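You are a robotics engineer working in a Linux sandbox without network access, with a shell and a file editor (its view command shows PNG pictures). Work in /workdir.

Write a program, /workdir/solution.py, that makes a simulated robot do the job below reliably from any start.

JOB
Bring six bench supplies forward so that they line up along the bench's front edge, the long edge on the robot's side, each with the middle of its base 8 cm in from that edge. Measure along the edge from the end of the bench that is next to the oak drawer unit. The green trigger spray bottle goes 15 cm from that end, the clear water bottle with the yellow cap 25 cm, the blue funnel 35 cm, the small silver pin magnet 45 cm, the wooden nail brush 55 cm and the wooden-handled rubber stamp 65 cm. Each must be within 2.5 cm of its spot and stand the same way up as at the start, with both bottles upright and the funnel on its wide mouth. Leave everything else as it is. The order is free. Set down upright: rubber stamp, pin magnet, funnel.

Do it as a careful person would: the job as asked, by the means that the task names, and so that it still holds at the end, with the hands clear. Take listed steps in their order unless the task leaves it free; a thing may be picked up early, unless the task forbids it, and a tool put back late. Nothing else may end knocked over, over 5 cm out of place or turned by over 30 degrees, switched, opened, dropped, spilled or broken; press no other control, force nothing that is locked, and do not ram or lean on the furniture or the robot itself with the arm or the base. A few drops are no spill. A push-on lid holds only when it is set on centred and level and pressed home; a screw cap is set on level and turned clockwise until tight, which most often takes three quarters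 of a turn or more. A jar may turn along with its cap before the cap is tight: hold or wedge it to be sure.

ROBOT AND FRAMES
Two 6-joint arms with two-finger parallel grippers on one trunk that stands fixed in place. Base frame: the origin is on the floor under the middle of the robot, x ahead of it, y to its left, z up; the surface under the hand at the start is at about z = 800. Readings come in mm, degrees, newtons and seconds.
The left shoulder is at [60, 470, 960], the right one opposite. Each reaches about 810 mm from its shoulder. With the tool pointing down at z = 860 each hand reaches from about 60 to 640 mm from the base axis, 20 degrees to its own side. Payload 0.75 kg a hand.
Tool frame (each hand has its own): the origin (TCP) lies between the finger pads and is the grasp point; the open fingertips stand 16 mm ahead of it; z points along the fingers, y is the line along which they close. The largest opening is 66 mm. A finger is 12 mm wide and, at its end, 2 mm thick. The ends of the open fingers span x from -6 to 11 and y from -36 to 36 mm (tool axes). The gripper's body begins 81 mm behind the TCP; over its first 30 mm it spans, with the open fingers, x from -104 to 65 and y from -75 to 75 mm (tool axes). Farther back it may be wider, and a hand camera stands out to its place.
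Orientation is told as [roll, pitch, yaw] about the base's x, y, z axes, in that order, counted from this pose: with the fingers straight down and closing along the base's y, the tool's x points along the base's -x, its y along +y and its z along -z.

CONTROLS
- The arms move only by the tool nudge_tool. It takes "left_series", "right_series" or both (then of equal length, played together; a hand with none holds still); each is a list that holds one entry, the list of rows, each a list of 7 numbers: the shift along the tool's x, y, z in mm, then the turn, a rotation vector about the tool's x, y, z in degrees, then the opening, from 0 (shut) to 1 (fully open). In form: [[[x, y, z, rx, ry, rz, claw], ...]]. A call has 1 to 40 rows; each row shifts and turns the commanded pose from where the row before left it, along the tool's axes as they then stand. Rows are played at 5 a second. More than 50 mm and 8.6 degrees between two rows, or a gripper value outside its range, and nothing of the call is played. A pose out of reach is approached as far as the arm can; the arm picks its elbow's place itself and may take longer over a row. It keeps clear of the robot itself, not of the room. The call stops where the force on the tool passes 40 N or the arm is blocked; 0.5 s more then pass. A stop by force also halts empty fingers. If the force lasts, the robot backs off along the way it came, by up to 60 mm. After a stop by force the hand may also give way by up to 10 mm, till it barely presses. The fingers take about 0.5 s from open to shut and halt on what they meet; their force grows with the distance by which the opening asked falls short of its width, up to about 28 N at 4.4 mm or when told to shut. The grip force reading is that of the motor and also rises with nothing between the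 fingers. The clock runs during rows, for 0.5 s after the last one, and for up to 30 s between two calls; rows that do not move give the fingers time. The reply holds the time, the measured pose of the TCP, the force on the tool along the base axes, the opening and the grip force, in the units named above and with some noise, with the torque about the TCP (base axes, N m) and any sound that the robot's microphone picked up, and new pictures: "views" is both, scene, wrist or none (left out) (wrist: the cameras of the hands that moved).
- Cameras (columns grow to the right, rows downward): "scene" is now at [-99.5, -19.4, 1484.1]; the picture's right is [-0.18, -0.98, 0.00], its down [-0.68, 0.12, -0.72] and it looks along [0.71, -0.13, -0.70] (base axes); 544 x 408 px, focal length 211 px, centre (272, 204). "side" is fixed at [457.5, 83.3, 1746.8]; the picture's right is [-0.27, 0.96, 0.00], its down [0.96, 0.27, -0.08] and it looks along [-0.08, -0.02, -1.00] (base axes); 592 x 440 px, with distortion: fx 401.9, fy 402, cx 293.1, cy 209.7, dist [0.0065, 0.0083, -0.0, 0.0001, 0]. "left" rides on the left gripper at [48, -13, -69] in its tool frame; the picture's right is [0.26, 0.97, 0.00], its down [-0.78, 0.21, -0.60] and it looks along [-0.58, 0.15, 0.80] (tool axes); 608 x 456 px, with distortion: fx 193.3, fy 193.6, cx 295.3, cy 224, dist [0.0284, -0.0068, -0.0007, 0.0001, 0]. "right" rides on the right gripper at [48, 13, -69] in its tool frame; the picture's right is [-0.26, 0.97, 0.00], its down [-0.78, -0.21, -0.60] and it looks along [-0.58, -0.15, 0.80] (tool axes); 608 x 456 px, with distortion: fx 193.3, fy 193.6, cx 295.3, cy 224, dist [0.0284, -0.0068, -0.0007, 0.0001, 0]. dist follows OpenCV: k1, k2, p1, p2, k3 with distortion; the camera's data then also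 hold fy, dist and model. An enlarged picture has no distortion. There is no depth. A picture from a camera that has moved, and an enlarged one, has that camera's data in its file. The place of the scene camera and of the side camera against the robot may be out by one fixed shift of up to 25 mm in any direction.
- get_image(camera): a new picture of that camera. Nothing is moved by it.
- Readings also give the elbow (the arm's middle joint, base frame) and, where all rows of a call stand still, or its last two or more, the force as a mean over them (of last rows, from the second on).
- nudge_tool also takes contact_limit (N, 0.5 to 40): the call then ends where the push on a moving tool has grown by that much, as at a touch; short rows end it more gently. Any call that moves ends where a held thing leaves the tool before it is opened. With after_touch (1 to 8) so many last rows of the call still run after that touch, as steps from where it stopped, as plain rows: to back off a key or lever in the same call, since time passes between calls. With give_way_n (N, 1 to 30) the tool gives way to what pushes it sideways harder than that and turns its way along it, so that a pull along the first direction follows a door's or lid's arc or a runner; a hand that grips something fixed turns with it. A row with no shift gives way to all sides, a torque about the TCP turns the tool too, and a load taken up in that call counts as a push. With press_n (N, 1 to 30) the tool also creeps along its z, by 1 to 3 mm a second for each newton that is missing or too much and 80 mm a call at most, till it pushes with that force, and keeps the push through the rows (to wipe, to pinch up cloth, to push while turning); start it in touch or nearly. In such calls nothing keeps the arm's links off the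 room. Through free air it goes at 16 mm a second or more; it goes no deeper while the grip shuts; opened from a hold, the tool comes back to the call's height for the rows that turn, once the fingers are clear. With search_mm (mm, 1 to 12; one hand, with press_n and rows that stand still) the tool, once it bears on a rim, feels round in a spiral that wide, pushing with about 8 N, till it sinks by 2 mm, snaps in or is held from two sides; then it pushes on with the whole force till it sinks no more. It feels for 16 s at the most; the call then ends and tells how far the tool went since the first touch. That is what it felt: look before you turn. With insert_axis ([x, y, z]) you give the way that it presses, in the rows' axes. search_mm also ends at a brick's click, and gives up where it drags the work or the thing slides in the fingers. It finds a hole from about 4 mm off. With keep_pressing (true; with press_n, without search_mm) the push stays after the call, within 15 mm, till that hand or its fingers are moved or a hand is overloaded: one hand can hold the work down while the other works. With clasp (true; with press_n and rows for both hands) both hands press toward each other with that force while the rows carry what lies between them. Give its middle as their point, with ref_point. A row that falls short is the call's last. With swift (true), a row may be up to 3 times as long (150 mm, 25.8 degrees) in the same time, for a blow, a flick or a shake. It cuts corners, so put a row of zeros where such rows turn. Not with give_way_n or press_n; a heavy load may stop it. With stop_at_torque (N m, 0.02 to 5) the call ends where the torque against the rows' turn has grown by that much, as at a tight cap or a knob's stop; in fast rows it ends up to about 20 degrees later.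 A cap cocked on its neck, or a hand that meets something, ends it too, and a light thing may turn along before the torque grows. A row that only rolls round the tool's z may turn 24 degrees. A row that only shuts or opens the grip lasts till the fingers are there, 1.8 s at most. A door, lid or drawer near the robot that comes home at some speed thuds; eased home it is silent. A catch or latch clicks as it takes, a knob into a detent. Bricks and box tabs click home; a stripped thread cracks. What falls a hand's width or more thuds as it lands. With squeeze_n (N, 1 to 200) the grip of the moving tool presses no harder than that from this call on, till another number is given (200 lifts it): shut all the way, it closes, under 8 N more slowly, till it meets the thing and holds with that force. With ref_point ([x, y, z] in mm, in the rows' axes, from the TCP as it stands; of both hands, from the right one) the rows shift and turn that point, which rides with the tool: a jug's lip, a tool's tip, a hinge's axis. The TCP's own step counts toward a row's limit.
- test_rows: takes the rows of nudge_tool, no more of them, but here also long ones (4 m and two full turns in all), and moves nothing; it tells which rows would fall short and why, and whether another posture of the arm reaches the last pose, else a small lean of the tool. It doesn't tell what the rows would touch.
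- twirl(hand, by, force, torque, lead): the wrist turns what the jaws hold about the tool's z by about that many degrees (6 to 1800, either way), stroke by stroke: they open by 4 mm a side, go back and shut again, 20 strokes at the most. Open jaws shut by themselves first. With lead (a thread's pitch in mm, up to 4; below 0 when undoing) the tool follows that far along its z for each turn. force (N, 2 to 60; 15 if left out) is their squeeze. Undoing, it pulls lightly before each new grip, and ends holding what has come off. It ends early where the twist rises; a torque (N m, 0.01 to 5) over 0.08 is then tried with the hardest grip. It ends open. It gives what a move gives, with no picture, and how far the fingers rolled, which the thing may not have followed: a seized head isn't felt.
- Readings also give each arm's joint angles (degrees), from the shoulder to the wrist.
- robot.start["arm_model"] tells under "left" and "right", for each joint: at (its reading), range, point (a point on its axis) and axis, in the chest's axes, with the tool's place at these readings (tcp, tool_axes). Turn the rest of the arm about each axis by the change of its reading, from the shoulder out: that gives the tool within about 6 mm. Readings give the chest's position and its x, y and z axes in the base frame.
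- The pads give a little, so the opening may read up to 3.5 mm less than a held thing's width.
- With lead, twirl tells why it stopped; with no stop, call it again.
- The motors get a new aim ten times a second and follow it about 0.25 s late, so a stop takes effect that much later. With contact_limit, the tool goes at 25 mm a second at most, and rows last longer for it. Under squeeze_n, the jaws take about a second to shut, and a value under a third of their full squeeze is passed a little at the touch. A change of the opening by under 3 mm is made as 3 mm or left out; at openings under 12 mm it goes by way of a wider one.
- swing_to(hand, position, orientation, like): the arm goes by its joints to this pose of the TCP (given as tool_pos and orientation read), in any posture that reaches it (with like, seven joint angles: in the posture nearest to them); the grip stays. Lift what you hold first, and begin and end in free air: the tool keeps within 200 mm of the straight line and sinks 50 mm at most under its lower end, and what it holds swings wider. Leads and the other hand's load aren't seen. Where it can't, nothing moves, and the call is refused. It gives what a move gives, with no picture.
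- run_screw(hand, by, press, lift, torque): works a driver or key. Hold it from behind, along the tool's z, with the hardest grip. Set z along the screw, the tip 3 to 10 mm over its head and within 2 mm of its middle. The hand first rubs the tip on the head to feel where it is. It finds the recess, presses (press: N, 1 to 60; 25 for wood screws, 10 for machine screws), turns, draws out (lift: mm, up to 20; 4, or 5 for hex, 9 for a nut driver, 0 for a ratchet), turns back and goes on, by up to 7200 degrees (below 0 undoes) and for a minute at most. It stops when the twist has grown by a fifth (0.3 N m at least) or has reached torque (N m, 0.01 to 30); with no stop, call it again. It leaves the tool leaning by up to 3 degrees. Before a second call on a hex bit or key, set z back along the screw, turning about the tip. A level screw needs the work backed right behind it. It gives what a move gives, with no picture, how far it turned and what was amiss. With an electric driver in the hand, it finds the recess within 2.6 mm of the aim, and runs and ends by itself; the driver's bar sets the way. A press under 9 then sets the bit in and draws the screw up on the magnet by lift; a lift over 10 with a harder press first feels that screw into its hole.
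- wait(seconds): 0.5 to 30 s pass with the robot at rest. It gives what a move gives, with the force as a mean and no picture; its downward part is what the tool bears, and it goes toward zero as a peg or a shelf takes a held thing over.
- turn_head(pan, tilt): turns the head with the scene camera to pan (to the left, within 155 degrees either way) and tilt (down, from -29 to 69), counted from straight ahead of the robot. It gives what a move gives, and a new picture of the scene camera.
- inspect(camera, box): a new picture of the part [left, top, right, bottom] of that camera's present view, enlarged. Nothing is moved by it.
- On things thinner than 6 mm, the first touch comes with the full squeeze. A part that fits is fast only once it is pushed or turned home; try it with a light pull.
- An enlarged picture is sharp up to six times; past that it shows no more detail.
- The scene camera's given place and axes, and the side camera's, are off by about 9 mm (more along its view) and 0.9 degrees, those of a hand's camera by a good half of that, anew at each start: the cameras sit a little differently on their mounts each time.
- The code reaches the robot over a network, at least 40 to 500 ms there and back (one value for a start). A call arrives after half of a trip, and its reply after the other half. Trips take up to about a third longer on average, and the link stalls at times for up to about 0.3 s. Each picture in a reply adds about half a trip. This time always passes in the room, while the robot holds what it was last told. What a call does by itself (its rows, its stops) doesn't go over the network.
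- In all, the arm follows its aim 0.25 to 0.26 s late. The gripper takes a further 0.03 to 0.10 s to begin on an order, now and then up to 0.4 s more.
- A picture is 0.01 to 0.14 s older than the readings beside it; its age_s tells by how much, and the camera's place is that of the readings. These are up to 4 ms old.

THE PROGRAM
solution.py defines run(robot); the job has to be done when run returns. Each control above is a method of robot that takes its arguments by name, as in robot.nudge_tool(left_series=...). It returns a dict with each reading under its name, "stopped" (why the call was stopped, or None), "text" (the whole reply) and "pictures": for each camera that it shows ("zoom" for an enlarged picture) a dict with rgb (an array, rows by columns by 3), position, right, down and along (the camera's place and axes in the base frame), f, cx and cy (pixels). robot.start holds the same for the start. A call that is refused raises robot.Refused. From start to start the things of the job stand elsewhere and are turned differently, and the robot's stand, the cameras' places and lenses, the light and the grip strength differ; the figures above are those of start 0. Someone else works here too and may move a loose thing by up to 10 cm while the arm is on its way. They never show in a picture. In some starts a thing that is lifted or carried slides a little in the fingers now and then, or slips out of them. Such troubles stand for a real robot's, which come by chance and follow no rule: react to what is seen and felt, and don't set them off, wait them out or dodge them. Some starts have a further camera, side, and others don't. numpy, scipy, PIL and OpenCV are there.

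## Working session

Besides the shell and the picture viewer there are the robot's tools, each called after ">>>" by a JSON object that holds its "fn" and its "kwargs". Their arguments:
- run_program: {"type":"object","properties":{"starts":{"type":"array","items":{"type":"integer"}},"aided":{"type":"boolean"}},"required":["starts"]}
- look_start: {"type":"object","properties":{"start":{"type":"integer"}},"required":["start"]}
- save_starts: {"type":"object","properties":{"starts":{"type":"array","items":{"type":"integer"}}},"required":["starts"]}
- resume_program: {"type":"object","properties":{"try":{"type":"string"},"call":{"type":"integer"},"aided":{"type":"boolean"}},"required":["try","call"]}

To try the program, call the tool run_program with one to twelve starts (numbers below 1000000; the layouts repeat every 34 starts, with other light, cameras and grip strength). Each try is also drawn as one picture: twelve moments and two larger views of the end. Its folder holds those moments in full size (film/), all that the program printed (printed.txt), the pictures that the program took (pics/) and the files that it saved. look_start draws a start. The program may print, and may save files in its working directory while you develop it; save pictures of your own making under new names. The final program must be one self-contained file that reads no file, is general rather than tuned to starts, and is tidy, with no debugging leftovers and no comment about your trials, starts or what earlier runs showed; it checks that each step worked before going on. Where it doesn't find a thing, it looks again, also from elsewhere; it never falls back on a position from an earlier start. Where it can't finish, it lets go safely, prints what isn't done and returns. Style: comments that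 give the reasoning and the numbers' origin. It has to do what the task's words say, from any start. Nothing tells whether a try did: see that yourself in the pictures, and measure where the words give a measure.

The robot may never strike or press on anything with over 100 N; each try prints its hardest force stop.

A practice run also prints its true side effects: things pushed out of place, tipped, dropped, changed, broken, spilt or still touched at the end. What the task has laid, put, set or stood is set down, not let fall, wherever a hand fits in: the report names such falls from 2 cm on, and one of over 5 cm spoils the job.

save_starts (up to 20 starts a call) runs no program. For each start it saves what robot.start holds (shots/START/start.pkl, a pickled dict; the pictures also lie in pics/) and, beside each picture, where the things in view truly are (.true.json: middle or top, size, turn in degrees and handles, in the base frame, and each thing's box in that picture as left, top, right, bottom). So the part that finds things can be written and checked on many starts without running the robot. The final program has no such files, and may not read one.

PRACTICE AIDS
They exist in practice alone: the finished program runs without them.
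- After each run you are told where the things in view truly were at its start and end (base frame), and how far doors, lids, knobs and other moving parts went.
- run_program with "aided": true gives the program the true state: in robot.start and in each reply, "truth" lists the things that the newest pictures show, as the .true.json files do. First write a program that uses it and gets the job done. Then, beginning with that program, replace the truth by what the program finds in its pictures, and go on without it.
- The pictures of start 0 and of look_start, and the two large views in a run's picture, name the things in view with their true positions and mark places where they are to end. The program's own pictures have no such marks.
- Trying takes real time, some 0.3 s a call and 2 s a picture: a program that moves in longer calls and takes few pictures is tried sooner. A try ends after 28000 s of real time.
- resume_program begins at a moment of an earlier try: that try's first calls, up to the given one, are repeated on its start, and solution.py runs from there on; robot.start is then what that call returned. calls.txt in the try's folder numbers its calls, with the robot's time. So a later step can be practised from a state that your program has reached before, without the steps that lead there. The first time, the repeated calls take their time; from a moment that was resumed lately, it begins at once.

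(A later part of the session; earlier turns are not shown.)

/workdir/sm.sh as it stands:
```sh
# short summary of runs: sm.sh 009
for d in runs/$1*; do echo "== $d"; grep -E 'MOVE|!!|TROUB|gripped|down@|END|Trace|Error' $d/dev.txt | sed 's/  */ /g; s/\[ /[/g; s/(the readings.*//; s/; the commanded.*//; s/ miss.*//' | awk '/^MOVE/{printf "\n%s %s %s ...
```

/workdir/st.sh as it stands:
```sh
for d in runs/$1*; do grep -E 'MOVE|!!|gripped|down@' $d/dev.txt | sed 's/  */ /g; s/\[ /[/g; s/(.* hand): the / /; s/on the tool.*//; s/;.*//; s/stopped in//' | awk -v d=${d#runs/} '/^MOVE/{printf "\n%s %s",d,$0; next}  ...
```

```bash
cd /workdir && cat src/p1.py
```

```text
# ------------------------------------------------------------------ pictures

def likeness(logs, colour):
    """How much each pixel looks like a colour, 0 to 1, from the logarithms of red, green, blue.

    Ratios of the channels do not change with brightness.  The limits lie between the values of
    the thing and those of the red-brown bench, with room for the cameras' colour casts.
    """
    red, green, blue = logs
    a, b = red - green, green - blue
    if colour == "blue":
        return ramp(b, -0.1, -0.3) * ramp(a, 0.05, -0.1)
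    if colour == "green":
        return ramp(a, -0.05, -0.25) * ramp(b, 0, 0.15)
    if colour == "yellow":
        pale = 1 - 0.75 * ramp(green, 5.35, 5.55)       # overexposure washes the colour out
        return ramp((b - a) / pale, 0.15, 0.35) * ramp(a, -0.2, -0.05) * ramp(a, 0.5, 0.35) * ramp(green, 3.6, 4.0)
    if colour == "orange":
        return ramp(b - a, 0.05, 0.25) * ramp(a, 0, 0.1) * ramp(b, 0.35, 0.5)
    if colour == "wood":
        warm = np.maximum(ramp(b, 0.05, 0.14), 0.8 * ramp(green, 5.45, 5.53))      # or washed out
        return warm * ramp(a - b, 0.2, 0.05) * ramp(a, 0.5, 0.4) * ramp(a, -0.1, -0.03) * ramp(green, 4.2, 4.7)
    if colour == "white":
        return ramp(np.hypot(a, b), 0.25, 0.12) * ramp(green, 4.6, 5)
    if colour == "steel":
        return ramp(abs(a + b), 0.6, 0.15)      # greyer still than the sheen on the bench
    if colour == "clear":
        return ramp(abs(a + b), 0.6, 0.3)
    if colour == "finger":
        return ramp(green, 4.9, 4.6) * np.maximum(ramp(a, 0.45, 0.3), ramp(red, 4.3, 4.0))
    bench = ramp(a, 0.3, 0.45) * ramp(a - b, -0.2, 0.0)
    if colour == "top":     # a falls by about 0.2 to the plate's front face, and again to the floor
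        usual = np.median(a[bench > 0.9]) if bench.max() > 0.9 else 0.6
        return ramp(a, usual - 0.36, usual - 0.02)
    return bench


def camera_of(picture):
    axes = np.array([picture["right"], picture["down"], picture["along"]], float).T
    return Body(picture["position"], turn(vector_of(axes)))


class View:
    """A picture without distortion, from a camera that rides on a carrier at a mount.

    The riders, in the carrier's axes, move with the camera and hide what lies behind them.
    """

    def __init__(self, picture, carrier, mount=ORIGIN, riders=()):
        self.carrier, self.mount, self.riders = carrier, mount, riders
        self.rgb, self.f = np.ascontiguousarray(picture["rgb"]), picture["f"]
        self.centre = np.array([picture["cx"], picture["cy"]]) - 0.5
        if picture.get("dist") is not None:
            lens = [np.array([[self.f, 0, self.centre[0]], [0, fy, self.centre[1]], [0, 0, 1]])
                    for fy in (picture["fy"], self.f)]
            self.rgb = cv2.undistort(self.rgb, lens[0], np.array(picture["dist"], float), None, lens[1])
        self.size = np.array(self.rgb.shape[1::-1])
        self.logs = cv2.split(np.log(cv2.GaussianBlur(self.rgb.astype(np.float32), (0, 0), 0.7) + 10))
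        self.maps = {}

    @property
    def camera(self):
        return self.carrier.carry(self.mount)

    def colour(self, name):
        if name not in self.maps:
            self.maps[name] = likeness(self.logs, name)
        return self.maps[name]

    def project(self, points):
        """Pixels and depths of points of the map."""
        camera = self.camera
        c = (points - camera.p) @ camera.R
        return c[..., :2] / np.maximum(c[..., 2:], 5) * self.f + self.centre, c[..., 2]

    def on_level(self, pixels, z):
        """Where the rays through pixels meet the level z."""
        camera = self.camera
        rays = np.insert((np.asarray(pixels, float) - self.centre) / self.f, 2, 1, axis=-1) @ camera.R.T
        return camera.p + rays * (z - camera.p[2]) / np.minimum(rays[..., 2:], -1e-3)

    def pick(self, image, pixels):
        """The values of an image at pixels; those outside take the border's."""
        at = np.clip(np.round(pixels).astype(int), 0, self.size - 1)
        return image[at[..., 1], at[..., 0]]

    def inside(self, pixels, border=5):
        return ((pixels > border) & (pixels < self.size - 1 - border)).all(-1)


def stitch(tiles):
    """One picture from enlarged tiles of the same view."""
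    corners = -np.array([(tile["cx"], tile["cy"]) for tile in tiles])
    origin = corners.min(0)
    at = np.round(corners - origin).astype(int)
    h, w = tiles[0]["rgb"].shape[:2]
    rgb = np.zeros((at[:, 1].max() + h, at[:, 0].max() + w, 3), np.uint8)
    for tile, (x, y) in zip(tiles, at):
        rgb[y:y + h, x:x + w] = tile["rgb"]
    return dict(tiles[0], rgb=rgb, cx=-origin[0], cy=-origin[1])


# ------------------------------------------------------------------ fitting outlines

def render(view, bodies):
    """The parts in view, far ones first, and an image of their numbers (255: none)."""
    drawn = []
    for body in list(bodies) + [view.carrier.carry(rider) for rider in view.riders]:
        for colour, corners in body.parts:
            colour, points = colour if body in bodies else None, body.place(corners)
            pixels, depth = view.project(points)
            if depth.min() > 8:
                hull = cv2.convexHull(pixels.astype(np.float32), returnPoints=False)[:, 0]
                drawn.append((np.inf if colour == "top" else depth.mean(), body, colour, points[hull], pixels[hull], depth[hull]))
    drawn.sort(key=lambda part: -part[0])
    labels = np.full(view.size[::-1], 255, np.uint8)
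    for number, part in enumerate(drawn):
        cv2.fillConvexPoly(labels, np.round(part[4] * 8).astype(np.int32), number, 8, 3)
    return drawn, labels


def outline(view, bodies, wanted=None, step=3.0):
    """Samples of the visible outlines: (body, colour, points, pixels, outward normals) per part."""
    drawn, labels = render(view, bodies)
    found = []
    for number, (_, body, colour, points, pixels, depth) in enumerate(drawn):
        if colour is None or (wanted is not None and body not in wanted):
            continue
        sides = np.roll(pixels, -1, 0) - pixels
        lengths = np.linalg.norm(sides, axis=1)
        ends = np.r_[0, np.cumsum(lengths)]
        s = np.arange(step / 2, ends[-1], step)
        i = np.searchsorted(ends, s, "right") - 1
        j, t = (i + 1) % len(pixels), (s - ends[i]) / lengths[i]
        at = pixels[i] + sides[i] * t[:, None]
        normals = np.c_[sides[i, 1], -sides[i, 0]] / lengths[i, None]
        t = (t / depth[j] / (t / depth[j] + (1 - t) / depth[i]))[:, None]     # perspective
        on = points[i] * (1 - t) + points[j] * t
        # An edge shows only where its own part lies inside, and nothing nearer or alike outside.
        own, masks = np.zeros(256, bool), np.zeros(256, bool)
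        for other, part in enumerate(drawn):
            own[other] = part[2] == colour and part[1] is body
            masks[other] = part[2] == colour or other > number
        keep = view.inside(at) & own[view.pick(labels, at - 2 * normals)]
        for out in (2, 4):
            keep &= ~masks[view.pick(labels, at + out * normals)]
        local = (on - body.p) @ body.R
        if colour == "top":             # only the front edge and the end are edges of the bench
            keep &= (local[:, 0] < 1) | (local[:, 1] < 1)
        if colour == "finger":          # the wedge's back runs into the rest of the finger
            keep &= local[:, 2] > -45
        if keep.any():
            found.append((body, colour, on[keep], at[keep], normals[keep]))
    return found


def nearest_edges(view, colour, pixels, normals, reach):
    """For each sample: how far out the colour ends in the picture, and how clearly (0 to 1)."""
    s = np.arange(-reach - 4, reach + 4.5)
    line = (pixels[:, None] + s[:, None] * normals[:, None]).astype(np.float32)
    like, rgb = (cv2.remap(image, line, None, cv2.INTER_LINEAR, borderMode=cv2.BORDER_REPLICATE)
                 .astype(np.float32) for image in (view.colour(colour), view.rgb))
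    i, row = np.arange(3, len(s) - 3), np.arange(len(pixels))
    drop = np.clip(sum(like[:, i - k] - like[:, i + k] for k in (1, 2, 3)) / 3, 0, 1)
    slope = np.linalg.norm(rgb[:, i + 1] - rgb[:, i - 1] + (rgb[:, i + 2] - rgb[:, i - 2]) / 2, axis=2)
    merit = drop * np.sqrt(slope) * (1 - 0.4 * (s[i] / (reach + 1)) ** 2)
    best = merit[:, 1:-1].argmax(1) + 1
    for _ in range(2):      # the colour picks the edge; the steepest slope places it
        here = slope[row, best]
        best += np.where(slope[row, best + 1] > here, 1, np.where(slope[row, best - 1] > here, -1, 0))
        best = np.clip(best, 1, len(i) - 2)
    low, mid, high = (slope[row, best + k] for k in (-1, 0, 1))
    fraction = np.clip((high - low) / 2 / np.maximum(2 * mid - low - high, 1e-3), -0.7, 0.7)
    return s[i][best] + fraction, np.clip(2 * drop[row, best], 0, 1) * ramp(mid, 10, 40)


def best_shift(view, samples, radius):
    """The shift in the picture that best lays outlines on their colours, and its mean merit."""
    if not samples:
        return np.zeros(2), 0.0
    steps = np.linspace(-radius, radius, 2 * int(min(radius / 1.5, 20)) + 1)
    shifts = np.stack(np.meshgrid(steps, steps), -1).reshape(-1, 2)
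    thin = 1 + sum(len(part[3]) for part in samples) // 150
    merit, count = np.zeros(len(shifts)), 0
    for _, colour, _, pixels, normals in samples:
        at, out = pixels[::thin] + shifts[:, None], normals[::thin]
        for gap in (2, 4):
            like = view.colour(colour)
            merit += (view.pick(like, at - gap * out) - view.pick(like, at + gap * out)).sum(1)
            count += len(out)
    merit *= 1 - 0.15 * (shifts ** 2).sum(1) / radius ** 2
    return shifts[merit.argmax()], merit.max() / count


def fit(scenes, loose, reaches=(8, 5, 3, 3), shift=None, expected=None):
    """Moves the loose bodies and carriers {body: covariance} till the outlines meet the pictures.

    Each scene is a view and the bodies in it.  It is a robust Gauss-Newton fit that searches ever
    less far (reaches, px); with shift, a first step follows that shift of the picture.  Returns
    the remaining covariances.
    """
    slots = {body: slice(6 * k, 6 * k + 6) for k, body in enumerate(loose)}
    before = [(expected or {}).get(body, body).copy() for body in loose]
    prior = np.zeros((6 * len(loose),) * 2)
    for body, slot in slots.items():
        prior[slot, slot] = np.linalg.inv(loose[body])
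    normal = prior
    for reach in ((None,) if shift is not None else ()) + tuple(reaches):
        rows, gaps, weights = [], [], []
        for view, bodies in scenes:
            camera = view.camera
            wanted = None if view.carrier in slots else slots
            for body, colour, points, pixels, normals in outline(view, bodies, wanted):
                gap, weight = (nearest_edges(view, colour, pixels, normals, reach) if reach
                               else (normals @ shift, np.full(len(pixels), 0.1)))
                c = (points - camera.p) @ camera.R
                g = np.c_[normals, -(normals * c[:, :2]).sum(1) / c[:, 2]] * view.f / c[:, 2:] @ camera.R.T
                row = np.zeros((len(g), len(prior)))
                for mover, sign in ((body, 1), (view.carrier, -1)):
                    if mover in slots:
                        row[:, slots[mover]] = sign * np.c_[g, np.cross(points - mover.p, g)]
                # Neighbouring samples err alike, so a long outline counts for less per sample.
                rows.append(row), gaps.append(gap), weights.append(weight * 8 / (len(g) + 20))
        if not rows:
            break
        A, gap, weight = np.vstack(rows), np.concatenate(gaps), np.concatenate(weights)
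        pull = prior @ np.concatenate([body.offset_from(old) for body, old in zip(loose, before)])
        x = np.zeros(len(prior))
        for scale in (reach, reach / 2, max(reach / 4, 1.2)) if reach else (1e3,):
            w = weight / (1 + ((gap - A @ x) / scale) ** 2) ** 2
            normal = A.T @ (A * w[:, None]) + prior
            x = np.linalg.solve(normal, A.T @ (w * gap) - pull)
        for body, slot in slots.items():
            body.p, body.R = body.p + x[slot][:3], turn(x[slot][3:]) @ body.R
    covariance = np.linalg.inv(normal)
    return {body: covariance[slot, slot] for body, slot in slots.items()}


def agreement(view, bodies, body):
    """The share of a body's visible outline that the picture bears out, and the samples' number."""
    good = [np.zeros(0)]
    for _, colour, _, pixels, normals in outline(view, bodies, [body], 2.0):
        gap, weight = nearest_edges(view, colour, pixels, normals, 4)
        good.append(ramp(weight, 0.1, 0.5) * ramp(abs(gap), 3.0, 1.2))
    good = np.concatenate(good)
    return good.sum() / (len(good) + 3), len(good)


def filling(view, bodies, body):
    """The shares of a body's visible area that show its own colours and bare bench; the area."""
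    drawn, labels = render(view, bodies)
    own, bare, area = 0.0, 0.0, 1.0
    for number, (_, owner, colour, _, pixels, _) in enumerate(drawn):
        if owner is body and colour not in (None, "clear"):
            (x0, y0), (x1, y1) = np.maximum([pixels.min(0), pixels.max(0) + 1], 0).astype(int)
            box = np.s_[y0:y1, x0:x1]
            mask = labels[box] == number
            own += view.colour(colour)[box][mask].sum()
            bare += view.colour("bench")[box][mask].sum()
            area += mask.sum()
    return own / area, bare / area, area


# ------------------------------------------------------------------ finding the bench and the things

STANDING = spread([15, 15, 0], [0, 0, 20])      # a thing on the bench can only slide and turn
FIELD = np.array([[10, 10], [540, 900]])        # the part of the bench that the arms can reach


def find_bench(view):
    """The bench's corner next to the drawer unit, from the largest red-brown patch; or None."""
    mask = (cv2.GaussianBlur(view.colour("top"), (0, 0), 2) > 0.55).astype(np.uint8)
    _, labels, stats, _ = cv2.connectedComponentsWithStats(cv2.morphologyEx(mask, cv2.MORPH_OPEN, np.ones((7, 7))))
    if len(stats) < 2:
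        return None
    pixels = np.argwhere(labels[::2, ::2] == 1 + stats[1:, cv2.CC_STAT_AREA].argmax())[:, ::-1] * 2
    patch = view.on_level(pixels, TOP)
    corner = patch[(patch[:, 0] + patch[:, 1]).argmin()]
    ys = corner[1] + np.arange(40, 640, 30)
    xs = np.array([patch[abs(patch[:, 1] - y) < 3, 0].min(initial=1e4) for y in ys])
    yaw = np.degrees(np.median(np.arctan2(xs[:10] - xs[10:], ys[10:] - ys[:10])))
    bench = Body([corner[0], corner[1], TOP], about(2, yaw), BENCH)
    fit([(view, [bench])], {bench: spread([20, 20, 0], [0, 0, 3])}, (20, 12, 8))
    # The line found may be either edge of the plate's front face: lay both on the picture at once.
    shifts, edges = np.arange(-30, 31.0), [(0, y, z) for y in range(30, 600, 3) for z in (0, -PLATE)]
    level = np.array([view.pick(view.colour("top"), view.project(bench.place(np.add(edges, (x, 0, 0))))[0]).mean()
                      for x in shifts])
    bench.p += bench.R[:, 0] * shifts[3:-3][(level[6:] - level[:-6]).argmax()]
    fit([(view, [bench])], {bench: spread([5, 5, 0], [0, 0, 1])}, (6, 4))
    return bench


def in_field(bench, points):
    local = ((points - bench.p) @ bench.R)[..., :2]
    return ((local > FIELD[0]) & (local < FIELD[1])).all(-1)


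def cloud(things):
    """The surface points of things, and one far below the bench so that there is always one."""
    return np.vstack([[0, 0, 0]] + [thing.points for thing in things])


def gap_between(points, others):
    return cKDTree(others).query(points)[0].min()


def credit(view, others, thing):
    """0 to 1: how well a thing at this pose explains the picture; a hidden part earns little."""
    share, seen = agreement(view, others + [thing], thing)
    whole = sum(len(part[3]) for part in outline(view, [thing], step=2.0))
    own = filling(view, others + [thing], thing)[0]
    return share * ramp(own, 0.1, 0.6) * ramp(seen / max(whole, 1), 0.1, 0.55)


def colour_peaks(view, bench, kind, others, count=10):
    """Pixels where a patch like the first part of a thing lies that no other thing accounts for."""
    colour, corners = kind.parts[0]
    depth = view.project(bench.place(FIELD.mean(0) @ np.eye(2, 3)))[1]
    width = np.sort(np.ptp(corners, axis=0))[1:].mean() * view.f / max(depth, 200)
    like, (drawn, labels) = view.colour(colour).copy(), render(view, others)
    for number, (_, _, own, *_) in enumerate(drawn):
        mask = labels == number
        like[mask] *= 1 - view.colour(own)[mask] if own else 0
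    small = cv2.resize(like, None, fx=0.5, fy=0.5, interpolation=cv2.INTER_AREA)
    blob = cv2.GaussianBlur(small, (0, 0), width / 8) - cv2.GaussianBlur(small, (0, 0), width / 2.5)
    peaks = np.argwhere((blob == cv2.dilate(blob, np.ones((int(width / 3) | 1,) * 2))) & (blob > 0.05))
    peaks = peaks[np.argsort(-blob[tuple(peaks.T)])][:, ::-1] * 2 + 0.5
    return peaks[in_field(bench, view.on_level(peaks, TOP + corners[:, 2].mean()))][:count], width


def best_turn(view, others, thing):
    """Turns a thing on its spot till it covers most of its own colours and least of any other."""
    def merit(R):
        turned = Body(thing.p, R, kind=thing.kind)
        own, _, area = filling(view, others + [turned], turned)
        return area * (own - 0.5)
    thing.R = max(about(2, np.arange(0, max(thing.kind.period, 1), 12)) @ thing.R, key=merit)


def refit(view, others, thing, radius, freedom):
    """A thing as it fits best within radius pixels of where it is expected, and its credit."""
    seen = thing.copy()
    shift = best_shift(view, outline(view, others + [seen], [seen]), radius)[0]
    fit([(view, others + [seen])], {seen: freedom}, (6, 4, 3), shift)
    return seen, credit(view, others, seen)


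def find_thing(view, bench, kind, others):
    """The best pose of a thing in a picture and its credit: every colour patch, at every turn."""
    peaks, width = colour_peaks(view, bench, kind, others, 25 if kind.parts[0][0] == "steel" else 8)
    middle = kind.parts[0][1].mean(0)
    guesses = []
    for peak, yaw in itertools.product(peaks, np.arange(0, max(kind.period, 1), 22.5)):
        R = bench.R @ about(2, yaw)
        thing = Body(view.on_level(peak, TOP + middle[2]) - R @ middle, R, kind=kind)
        shift, merit = best_shift(view, outline(view, [thing]), max(width / 2.5, 6))
        guesses.append((merit, thing, shift))
    best, best_credit = None, 0.0
    for _, thing, shift in sorted(guesses, key=lambda guess: -guess[0])[:8]:
        fit([(view, others + [thing])], {thing: STANDING}, (6, 4, 3), shift)
        earned = credit(view, others, thing)
        if earned > best_credit and gap_between(thing.points, cloud(others)) > 3:
            best, best_credit = thing, earned
    if best:
        best_turn(view, others, best)
        fit([(view, others + [best])], {best: STANDING}, (4, 3))
        best_credit = credit(view, others, best)
    return best, best_credit


def find_clutter(view, bench, things):
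    """Points above the parts of the bench that show neither bare wood nor one of the six things."""
    known = cv2.dilate((render(view, things)[1] < 255).astype(np.uint8), np.ones((21, 21)))
    foreign = ((cv2.GaussianBlur(view.colour("bench"), (0, 0), 2) < 0.3) & (known == 0)).astype(np.uint8)
    foreign = cv2.morphologyEx(foreign, cv2.MORPH_OPEN, np.ones((13, 13)))
    grid = bench.place(np.mgrid[20:FIELD[1, 0]:15, 20:FIELD[1, 1]:15, 0:1].reshape(3, -1).T)
    pixels = view.project(grid)[0]
    feet = grid[view.inside(pixels) & (view.pick(foreign, pixels) > 0)]
    return np.vstack([[0, 0, 0], feet + 25 * UP, feet + 55 * UP])       # as high as the trays


def find_things(view, bench, kinds, known):
    """{kind: thing} for those found.  A second round knows which things hide or touch which."""
    found = {}
    for kind in 2 * list(kinds):
        others = list(known) + [thing for thing in found.values() if thing.kind is not kind]
        before = credit(view, others, found[kind]) if kind in found else 0
        if before < 0.8:
            thing, earned = find_thing(view, bench, kind, others)
            if earned > max(kind.least, before):
                found[kind] = thing
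    return found
```

```bash
cd /workdir && cat src/p3.py; cat sm.sh st.sh exp_head.py | tail -40; cat t14.py lg.py; ls runs | tail -30
```

```text
# ------------------------------------------------------------------ planning
# Costs are near 0 for a roomy, easy move, near 1 for a tight one and NEVER for a collision.

NEVER = 100.0
BACK_OFF = 80.0         # a grip is approached and left along the fingers, from this far
CARRY = 30.0            # above the bench: more than the arm's sag, too little to harm in a fall
TILTS, HEADINGS = np.arange(0, 81, 10.0), np.arange(-180, 180, 10.0)

# The hand as boxes (x from, to, half width, z from, to) in the tool's axes.  They share out the
# span that the robot's description gives, as the pictures of the hand show it.
HAND_BOXES = np.array([(-45, 45, 75, -125, -62), (-108, -40, 28, -150, -78), (33, 65, 32, -100, -53),
                       (-40, 40, 45, -230, -125)], float)
FINGER_BOXES = np.array([(-6, 11, 8, -5, 16), (-14, 18, 21, -30, -5), (-27, 28, 40, -62, -30)], float)
FOREARM_RADIUS = 48.0
PLATFORM = (175.0, 905.0)       # the robot's own deck ends at this x and z


def spot_of(bench, kind):
    return bench.place(np.array([EDGE_IN, kind.along, 0.0]))


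def boxes_of(opening):
    return np.vstack([HAND_BOXES, FINGER_BOXES + [0, 0, opening / 2, 0, 0]])


def hand_gap(poses, boxes, points):
    """The distance between points and the hand's boxes, for each pose."""
    gap = np.full(len(poses), np.inf)
    if len(points):
        R = axes_of(poses).astype(np.float32)
        x, y, z = np.moveaxis(flip(R) @ points.T.astype(np.float32) - flip(R) @ poses[:, :3, None].astype(np.float32), 1, 0)
        for x0, x1, half, z0, z1 in boxes.tolist():
            out = np.maximum(np.maximum(x0 - x, x - x1), 0) ** 2 + np.maximum(abs(y) - half, 0) ** 2
            gap = np.minimum(gap, (out + np.maximum(np.maximum(z0 - z, z - z1), 0) ** 2).min(1))
    return np.sqrt(gap)


def tightness(gap, touch=4.0, roomy=35.0):
    return np.where(gap < touch, NEVER, 3 * ramp(gap, roomy, touch) ** 2)


def strain(arm, poses, heavy=False):
    """The cost of postures that are stretched, near a singularity, or near the bench or the deck."""
    q, stretch = arm.joints(poses, 1)
    # (value, from where it costs, where it is ruled out): the arm is straight at 606 mm, the
    # joints end at 70, 126 and 175 degrees, and a straight wrist cannot be steered.
    limits = [(stretch, 480 if heavy else 540, 598), (stretch, 260, 170), (q[:, 1], 60, 68), (abs(q[:, 3]), 35, 150),
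              (q[:, 4], 35, 15), (q[:, 4], 100, 120), (abs(q[:, 5]), 90, 160)]
    R = axes_of(poses)
    corners = np.array([(x, side * half, z) for x0, x1, half, z0, z1 in HAND_BOXES
                        for x in (x0, x1) for side in (-1, 1) for z in (z0, z1)])
    x, _, z = np.moveaxis(R @ corners.T + poses[:, :3, None], 1, 0)
    limits += [(z.min(1) - TOP, 30, 8), (np.maximum(x - PLATFORM[0], z - PLATFORM[1]).min(1), 35, 8)]
    shares = np.array([ramp(*limit) for limit in limits])
    return np.where(shares.max(0) < 1, 3 * (shares ** 3).sum(0), NEVER)


def crowding(arm, poses, opening, points, roomy=35.0):
    """The cost of the hand or the forearm being near points."""
    gap = hand_gap(poses, boxes_of(opening), points)
    high = points[points[:, 2] > TOP + 90]      # the forearm never comes lower than this
    if len(high):
        joints = chain(arm.shoulder, joints_for(arm.shoulder, poses[:, :3], axes_of(poses))[0])[2]
        along = np.linspace(joints[:, 2], joints[:, 3], 8)
        gap = np.minimum(gap, cKDTree(high).query(along, distance_upper_bound=100)[0].min(0) - FOREARM_RADIUS - 5)
    return tightness(gap, 4, roomy)


def backed_off(poses, distance):
    """Poses drawn back along the fingers, and up if those lie flat."""
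    way = -axes_of(poses)[..., 2] + UP * ramp(poses[..., 4:], 30, 70) * 0.4
    return poses + np.concatenate([way * distance, 0 * way[..., :2]], -1)


def on_approach(cost, poses):
    """The worst of a cost on the last stretch to each pose."""
    return np.max([cost(backed_off(poses, distance)) for distance in (0, BACK_OFF / 2, BACK_OFF)], 0)


def all_grips(kind, place):
    """Every pose that has the gripped part of a thing at a place, by tilt and heading."""
    tilt, heading = np.meshgrid(TILTS, HEADINGS, indexing="ij")
    return np.c_[np.tile(place + UP * kind.height, (tilt.size, 1)), heading.ravel(), tilt.ravel()]


def askew(thing, heading):
    """By how much closing fingers turn a flat thing into line with them."""
    return wrap(2 * (heading - thing.yaw)) / 2 if thing.kind.flat else 0 * heading


def route(start, end, cost, bend):
    """The best of many smooth curves between two poses, as (cost, poses).

    Their two control points scatter by bend; shorter curves are tried first.
    """
    t = np.linspace(0, 1, 28)[:, None]
    chance = np.random.default_rng(0)
    pulls = chance.normal(size=(2, 300, 1, 5)) * bend * np.linspace(0, 1, 300)[:, None, None]
    pulls[..., 2] = abs(pulls[..., 2])
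    curves = start + (end - start) * t + 3 * t * (1 - t) * ((1 - t) * pulls[0] + t * pulls[1])
    detours = np.linalg.norm(np.diff(curves, axis=1), axis=2).sum(1) / 500
    ends = cost(np.array([start, end])).max()
    best = NEVER, curves[0]
    for batch in np.argsort(detours).reshape(-1, 10):
        # A look at a few poses of each curve rules out most of them.
        costs = cost(curves[batch, 4::6].reshape(-1, 5)).reshape(len(batch), -1)
        batch = batch[detours[batch] + costs.max(1).clip(ends) + costs.mean(1) < best[0] - 0.1]
        if not len(batch):
            continue
        costs = cost(curves[batch].reshape(-1, 5)).reshape(len(batch), -1)
        totals = detours[batch] + costs.max(1) + costs.mean(1)
        if totals.min() < best[0]:
            best = totals.min(), curves[batch[totals.argmin()]]
    return best


def free_route(arm, start, end, opening, points):
    """A way for the empty hand.  It keeps above the bottles where it can: things may be moved."""
    def cost(poses):
        low = ramp(poses[:, 2], TOP + 290, TOP + 150)
        return strain(arm, poses) + crowding(arm, poses, opening, points, 60) + 2 * low
    return route(start, end, cost, np.array([120, 120, 200, 15, 10]))


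def carrying_route(arm, start, end, load, points, clutter):
    """A way for a load (its points in the tool's axes), as low over the bench as can be."""
    trees = cKDTree(points), cKDTree(clutter)

    def cost(poses):
        carried = load @ flip(axes_of(poses)) + poses[:, None, :3]
        gap, stray = (tree.query(carried, distance_upper_bound=45)[0].min(1) for tree in trees)
        return (strain(arm, poses) + crowding(arm, poses, 30, points)
                + tightness(gap, 6, 45) + tightness(stray, 6, 30).clip(0, 4))

    best = NEVER, None
    for height, risk in ((CARRY, 0), (115, 14), (265, 22)):      # over nothing, small things, all
        if best[0] > risk:
            rise = np.linspace(CARRY / 3, height, 8)[:, None] * np.eye(5)[2]
            total, way = route(start + rise[-1], end + rise[-1], cost, np.array([200, 200, 0, 20, 0]))
            total += risk + cost(np.vstack([start + rise, end + rise])).max() / 2
            best = (total, way) if total < min(best[0], NEVER / 2) else best
    return best


class Site:
    """The costs of having a thing in the fingers at one place, by arm, tilt and heading."""

    def __init__(self, arms, thing, clutter, as_it_stands, failed=()):
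        self.arms, self.thing, self.poses = arms, thing, all_grips(thing.kind, thing.p)
        own = 0.5 * ((self.poses[:, 4] - 25) / 40) ** 2       # a little tilt shows the camera more
        if as_it_stands:
            # The grip has some five times the torque that it takes to turn a bottle on the bench.
            off = abs(askew(thing, self.poses[:, 3]))
            own += np.where(off > 26, NEVER, 1.5 * (off / 26) ** 2)
            own += tightness(hand_gap(self.poses, HAND_BOXES, thing.points), 3, 15)
        for grip in failed:     # what has not worked from one side is tried from another
            own += 2 * np.exp(-((self.poses - grip) ** 2).sum(1) / 25 ** 2)
        self.base = np.array([own + on_approach(lambda poses: strain(arm, poses, thing.kind.heavy), self.poses) for arm in arms])
        self.base += self.near(clutter).clip(0, 3)
        self.known = {}

    def near(self, points):
        cost = np.zeros_like(self.base)
        close = points[np.linalg.norm(points[:, :2] - self.thing.p[:2], axis=1) < 330]
        for arm, row, possible in zip(self.arms, cost, self.base < NEVER):
            if possible.any() and len(close):
                row[possible] = on_approach(lambda poses: crowding(arm, poses, self.thing.kind.opening, close),
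                                            self.poses[possible])
        return cost

    def among(self, others):
        """The costs as [arm, tilt, heading], and the cost of the thing itself standing here."""
        for other in others:
            if other not in self.known:
                self.known[other] = self.near(other.points), gap_between(self.thing.points, other.points)
        hand = self.base + sum(self.known[other][0] for other in others)
        gap = min([np.inf] + [self.known[other][1] for other in others])
        return hand.reshape(len(self.arms), len(TILTS), -1), float(tightness(gap, 8, 16))


Move = collections.namedtuple("Move", "cost arm thing place grip way_in way_over")


class Planner:
    """Chooses the next move, with the moves after it in mind."""

    DETOUR = 9.0        # the cost of setting a thing down on the way and gripping it anew

    def __init__(self, arms, bench, things, unfinished, clutter, failures):
        self.arms, self.bench, self.things, self.clutter = arms, bench, things, clutter
        self.unfinished = frozenset(unfinished)
        # Till its grip is chosen, a thing is taken to end with its long side across the row.
        self.ends = {thing: Body(spot_of(bench, thing.kind), bench.R, kind=thing.kind) for thing in unfinished}
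        self.sites = {thing: (Site(arms, thing, clutter, True, failures[thing.kind]), Site(arms, end, clutter, False))
                      for thing, end in self.ends.items()}
        self.totals = {frozenset(): 0.0}

    def others(self, thing, left):
        """The other things as they stand when only some are left to be moved."""
        return [other if other in left else self.ends.get(other, other) for other in self.things if other is not thing]

    def step(self, thing, left):
        """The cost of moving this thing next and then the rest of those left, in their best order."""
        (take, _), (put, spot) = (site.among(self.others(thing, left)) for site in self.sites[thing])
        own = min((take.min(2) + put.min(2)).min() + spot, take.min() + self.DETOUR)
        rest = left - {thing}
        if rest not in self.totals:
            self.totals[rest] = min(self.step(other, rest) for other in rest)
        return own + self.totals[rest]

    def next_move(self):
        moves = []
        for thing in sorted(self.unfinished, key=lambda thing: self.step(thing, self.unfinished)):
            later = self.totals[self.unfinished - {thing}]
            if all(self.step(thing, self.unfinished) + 1 < total for total, _ in moves):
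                move = self.move_to(thing, self.sites[thing][1])
                moves += [(move.cost + later, move)] if move else []
        # Rather than force a tight move, a thing is set aside; it costs a move more.
        for thing in sorted(self.unfinished, key=lambda thing: self.step(thing, self.unfinished)):
            later = self.totals[self.unfinished - {thing}] + self.DETOUR
            if all(later + 1 < total for total, _ in moves):
                move = self.move_aside(thing)
                moves += [(move.cost + later, move)] if move else []
        return min(moves, key=lambda entry: entry[0])[1] if moves else None

    def move_to(self, thing, site):
        """The best way to bring a thing to a site, or None.

        A thing has to keep its tilt to stay upright, so only the heading changes on the way.
        """
        others = self.others(thing, self.unfinished)
        points, neighbours = cloud(others), cloud(others + self.others(thing, frozenset()))
        take, put = self.sites[thing][0].among(others)[0], site.among(others)[0]
        # The room that the thing has at the site, now and in the end, for each turn that it may get.
        tree, standing = cKDTree(points), cKDTree(neighbours)
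        turned = thing.kind.skin @ flip(about(2, HEADINGS)) + site.thing.p
        room = (tightness(tree.query(turned, distance_upper_bound=50)[0].min(1), 8, 16)
                + tightness(standing.query(turned, distance_upper_bound=50)[0].min(1), 8, 45).clip(0, 4) / 2)
        room = np.max([np.roll(room, steps) for steps in range(-2, 3)], 0)      # it may turn by 20 degrees more
        swing = wrap(HEADINGS - HEADINGS[:, None])
        yaws = (thing.yaw + askew(thing, HEADINGS))[:, None] + swing
        costs = (take[..., None] + put[..., None, :] + (swing / 120) ** 2
                 + room[np.round((yaws + 180) / 10).astype(int) % len(HEADINGS)])
        best = None
        choices = costs.reshape(-1, len(HEADINGS) ** 2)
        for choice in np.argsort(choices.min(1))[:4]:
            cost = choices[choice].min()
            if cost >= (best.cost - 1.5 if best else NEVER):
                break
            arm, tilt = self.arms[choice // len(TILTS)], TILTS[choice % len(TILTS)]
            first, last = divmod(choices[choice].argmin(), len(HEADINGS))
            lift = UP * thing.kind.height
            grip = np.r_[thing.p + lift, HEADINGS[first], tilt]
            release = np.r_[site.thing.p + lift, HEADINGS[first] + swing[first, last], tilt]
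            load = (thin(thing.points, 20) - grip[:3]) @ axes_of(grip)
            over, way_over = carrying_route(arm, grip, release, load, points, self.clutter)
            if over < NEVER and (best is None or cost + over < best.cost):
                into, way_in = free_route(arm, arm.rest, backed_off(grip, BACK_OFF), thing.kind.opening, cloud(self.things))
                if into < NEVER:
                    best = Move(cost + over, arm, thing, site.thing.p, grip, way_in, way_over)
        return best

    def move_aside(self, thing):
        """A move to a free place that blocks no spot and from which the thing's own is in reach."""
        others = self.others(thing, self.unfinished)
        taken = np.vstack([cloud(others + self.others(thing, frozenset())), self.clutter])[:, :2]
        places = self.bench.place(np.array([(x, y, 0.0) for x in range(80, 400, 35) for y in range(100, 800, 35)]))
        room = cKDTree(taken).query(places[:, :2])[0] - np.linalg.norm(thing.kind.skin[:, :2], axis=1).max()
        places = places[(room > 15) & (np.linalg.norm(places - thing.p, axis=1) > 60)]
        take = self.sites[thing][0].among(others)[0].min(2)
        put = self.sites[thing][1].base.reshape(len(self.arms), len(TILTS), -1).min(2)
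        costs = []
        for place in places:
            here = np.array([strain(arm, all_grips(thing.kind, place), thing.kind.heavy) for arm in self.arms])
            here = here.reshape(len(self.arms), len(TILTS), -1).min(2)
            way = np.linalg.norm(place - thing.p) + np.linalg.norm(place - self.ends[thing].p)
            costs.append((take + here).min() + (here + put).min() + way / 500)
        moves = [self.move_to(thing, Site(self.arms, Body(places[k], thing.R, kind=thing.kind), self.clutter, False))
                 for k in np.argsort(costs)[:5] if costs[k] < NEVER]
        return min(filter(None, moves), key=lambda move: move.cost, default=None)
            arm.go(arm.rest, 30)
            arm.find_mount()
        self.first_survey()
        for arm in self.arms:
            self.overlook(arm, OUTLOOKS[0], first=True)
        outlooks = [(arm, outlook) for outlook in OUTLOOKS[::-1] for arm in self.arms]
        for _ in range(MOST_MOVES):
            wanted = [thing for thing in self.unfinished() if len(self.failures[thing.kind]) < MOST_FAILURES]
            move = Planner(self.arms, self.bench, list(self.things.values()), wanted, self.clutter, self.failures).next_move()
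            if move:
                self.carry_out(move)
                self.survey()
            elif len(self.things) < len(KINDS) and outlooks:
                self.overlook(*outlooks.pop(0))
            else:
                break

    def report(self):
        for kind in KINDS:
            if kind not in self.things:
                print(f"Not done: the {kind.name} was not found standing on the bench.")
            elif self.things[kind] in self.unfinished():
                print(f"Not done: the {kind.name} is {self.off_spot(self.things[kind]):.0f} mm from its spot.")


def run(robot):
    job = Job(robot)
    try:
        job.work()
    except (Trouble, robot.Refused) as trouble:
        print(f"Stopped: {trouble}.")
    job.report()

np.set_printoptions(precision=1,suppress=True,linewidth=200)
CMD=np.array([42.424, 37.242, 49.497, -21.785, 31.103, 28.881])
def setup(robot):
    arm=Arm(robot,'right');arm.command=Body(*chain(arm.shoulder,CMD)[:2]);arm.opening=0.0
    return arm
def say(tag,arm,r):
    print(tag,arm.q[1:3],'s%d z%d'%(arm.stretch,r['right_tool_pos'][2]),'F%d'%(np.array(r['right_wrist_force'])[:2]@[.74,.67]),'%d'%r['right_wrist_force'][2],(r['stopped'] or '')[11:18],'t%.1f'%r['time'])
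from lg import *
L,V=load(sys.argv[1]);h=sys.argv[2];sh=np.array([60,470*(1 if h=='left' else -1),960.])
D={d[0]:d for d in pickle.load(open(f'runs/{sys.argv[1]}/drives.pkl','rb'))}
for i in range(int(sys.argv[3]),int(sys.argv[4])):
    n,k,r=L[i]
    if n!='nudge_tool' or h+'_series' not in k: continue
    q=qof(r,h);p,R,pts,ax=chain(sh,q)
    print(i,len(k[h+'_series'][0]),'q',q,'st%d'%np.linalg.norm(pts[3]-sh),'F',np.array(r[h+'_wrist_force']),'z',r[h+'_tool_pos'][2],'lag',(D[i][4]-D[i][5]) if i in D else '', r['stopped'][11:18] if r['stopped'] else '')
import resource;resource.setrlimit(resource.RLIMIT_DATA,(1500<<20,)*2)
from dv import *
import sys
def load(d):
    f=glob.glob(f'runs/{d}/log.pkl' if '_' in d else f'runs/{d}*/log.pkl')[0];L,V=pickle.load(open(f,'rb'))
    files=sorted([x for x in glob.glob(f[:-7]+'pics/*.png') if '/000_' not in x],key=lambda x:int(x.split('/')[-1].split('_')[0]))
    for k,a,r in L[1:]:
        for p in (r.get('pictures') or {}).values(): p['file']=files.pop(0) if files else None
    return L,V
def pic(r,k=None):
    p=r['pictures'][k] if k else list(r['pictures'].values())[0]
    return dict(p,rgb=cv2.imread(p['file'])[...,::-1].copy())
def wview(L,V,n):
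    _,p,R,mp,mR,w,bs,held,q=[v for v in V if v[0]==n][0]
    B=[Body(p_,R_,kind=K[k]) if k else Body(p_,R_,BENCH) for k,p_,R_ in bs];tool=Body(p,R)
    v=View(pic(L[n][2]),tool,Body(mp,mR));F=[tool.carry(f) for f in fingers(w)]
    if held: B.append(tool.carry(Body(held[1],held[2],kind=K[held[0]])))
    return v,B,F
def show(d,ns,cols=3,scale=1):
    L,V=load(d);ims=[]
    for n in ns:
        v,B,F=wview(L,V,n);ims.append(draw(v,B+F))
    mosaic(ims,cols,'v/a.png',scale,ns)
def qof(r,h):
    j=r[h+'_joint angles'];s=1 if h=='right' else -1
    return np.array([s*j[0],j[1],j[3],s*j[4],j[5],s*j[6]])
if __name__=='__main__': show(sys.argv[1],list(map(int,sys.argv[2:])))
def fpic(f):
    j={k:np.array(v) if isinstance(v,list) else v for k,v in json.load(open(f[:-4]+'.json')).items()};j['rgb']=cv2.imread(f)[...,::-1].copy();return j
def files(d): return sorted([x for x in glob.glob(f'runs/{d}/pics/*.png') if '/000_' not in x],key=lambda x:int(x.split('/')[-1].split('_')[0]))
def surveys(d):
    """lists of tile files of each 4x survey of a run"""
    out=[];run=[];f0=json.load(open(f'runs/{d}/pics/000_scene.json'))['f'] if glob.glob(f'runs/{d}/pics/000_scene.json') else 211
    for f in files(d)+['']:
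        if 'zoom' in f and 3.3<json.load(open(f[:-4]+'.json'))['f']/f0<4.7: run.append(f)
        elif run: out.append(run);run=[]
    return out
def stitched(fs): return stitch([fpic(f) for f in fs])
def truth0(d):
    import tbl;return true_things(tbl.truth(int(d.split('start')[1])%34).values())
006_start3
007_start8
008_start3
009_start0
009_start1
009_start22
009_start5
010_start11
010_start12
010_start4
010_start6
010_start7
010_start9
011_start113
011_start214
011_start315
011_start416
011_start517
011_start618
011_start720
011_start821
012_start13
012_start14
012_start15
012_start16
012_start517
012_start618
012_start720
012_start821
013_start15
```

View /workdir/start0/pics/000_scene.png

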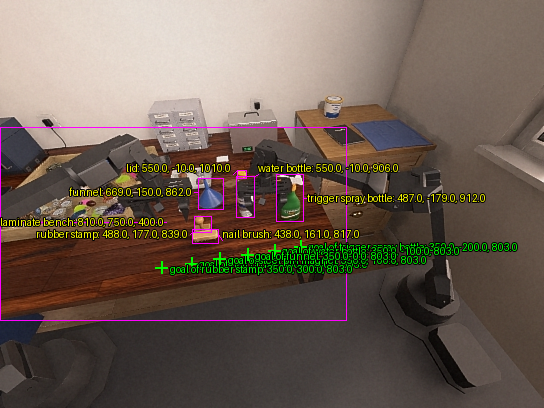

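```bash
cd /workdir; cat sm.sh st.sh; bash st.sh 012 | cut -c1-200 | head -90
```

```text
# short summary of runs: sm.sh 009
for d in runs/$1*; do echo "== $d"; grep -E 'MOVE|!!|TROUB|gripped|down@|END|Trace|Error' $d/dev.txt | sed 's/  */ /g; s/\[ /[/g; s/(the readings.*//; s/; the commanded.*//; s/ miss.*//' | awk '/^MOVE/{printf "\n%s %s %s %s", $1,$3,$4,$5; next} {printf " |%s",$0}' | cut -c1-260; echo; grep survey $d/dev.txt | sed -n '1p;$p' | sed 's/  */ /g; s/\[ /[/g'; done
for d in runs/$1*; do grep -E 'MOVE|!!|gripped|down@' $d/dev.txt | sed 's/  */ /g; s/\[ /[/g; s/(.* hand): the / /; s/on the tool.*//; s/;.*//; s/stopped in//' | awk -v d=${d#runs/} '/^MOVE/{printf "\n%s %s",d,$0; next} /gripped/{printf " G"; next} /down@/{printf " D"; next} {printf " %s r%s%s",$3,$5,($6=="force"?"":$6)}' | grep ' r[0-9]'; done
012_start13 MOVE@97 t165 spray bottle right [622.2 -129.7 1008. 70. 60. ] -> [344.2 -185.5 1038. 80. 60. ] cost 4.3 G 126 r7 133 r8 D
012_start15 MOVE@145 t261 water bottle right [601.5 1.7 1007. 30. 60. ] -> [404.5 -94.9 1037. -20. 60. ] cost 3.7 G 163 r11 164 r10 165 r18 D
012_start15 MOVE@180 t353 water bottle right [584.6 0.1 1007. 60. 60. ] -> [404.5 -94.9 1037. -10. 60. ] cost 4.2 G 200 r4 204 r29 205 r34 206 r17 208 r3 D
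012_start618 MOVE@199 t346 water bottle left [610.7 58.9 1007. -60. 70. ] -> [384.3 -46.5 1037. -90. 70. ] cost 8.8 G 218 r8 222 r9 223 r6 224 r11 D
012_start720 MOVE@186 t297 water bottle left [643. 49.8 1007. -60. 70. ] -> [419.8 -56.9 1037. -90. 70. ] cost 8.3 G 207 r2 211 r5 212 r11 213 r12 D
012_start720 MOVE@232 t393 water bottle left [643.4 93.6 1007. -30. 50. ] -> [419.8 -56.9 1037. -40. 50. ] cost 6.6 G 256 r15 D
012_start821 MOVE@95 t146 spray bottle right [605.4 -182.2 1008. 70. 50. ] -> [335.3 -220.7 1038. 10. 50. ] cost 4.0 G 121 r10 122 r11 123 r11 128 r3 129 r16 130 r4 132 r17 D
012_start821 MOVE@146 t266 spray bottle right [592. -202.9 1008. 60. 50. ] -> [335.3 -220.7 1038. 10. 50. ] cost 2.6 G 173 r25held
```

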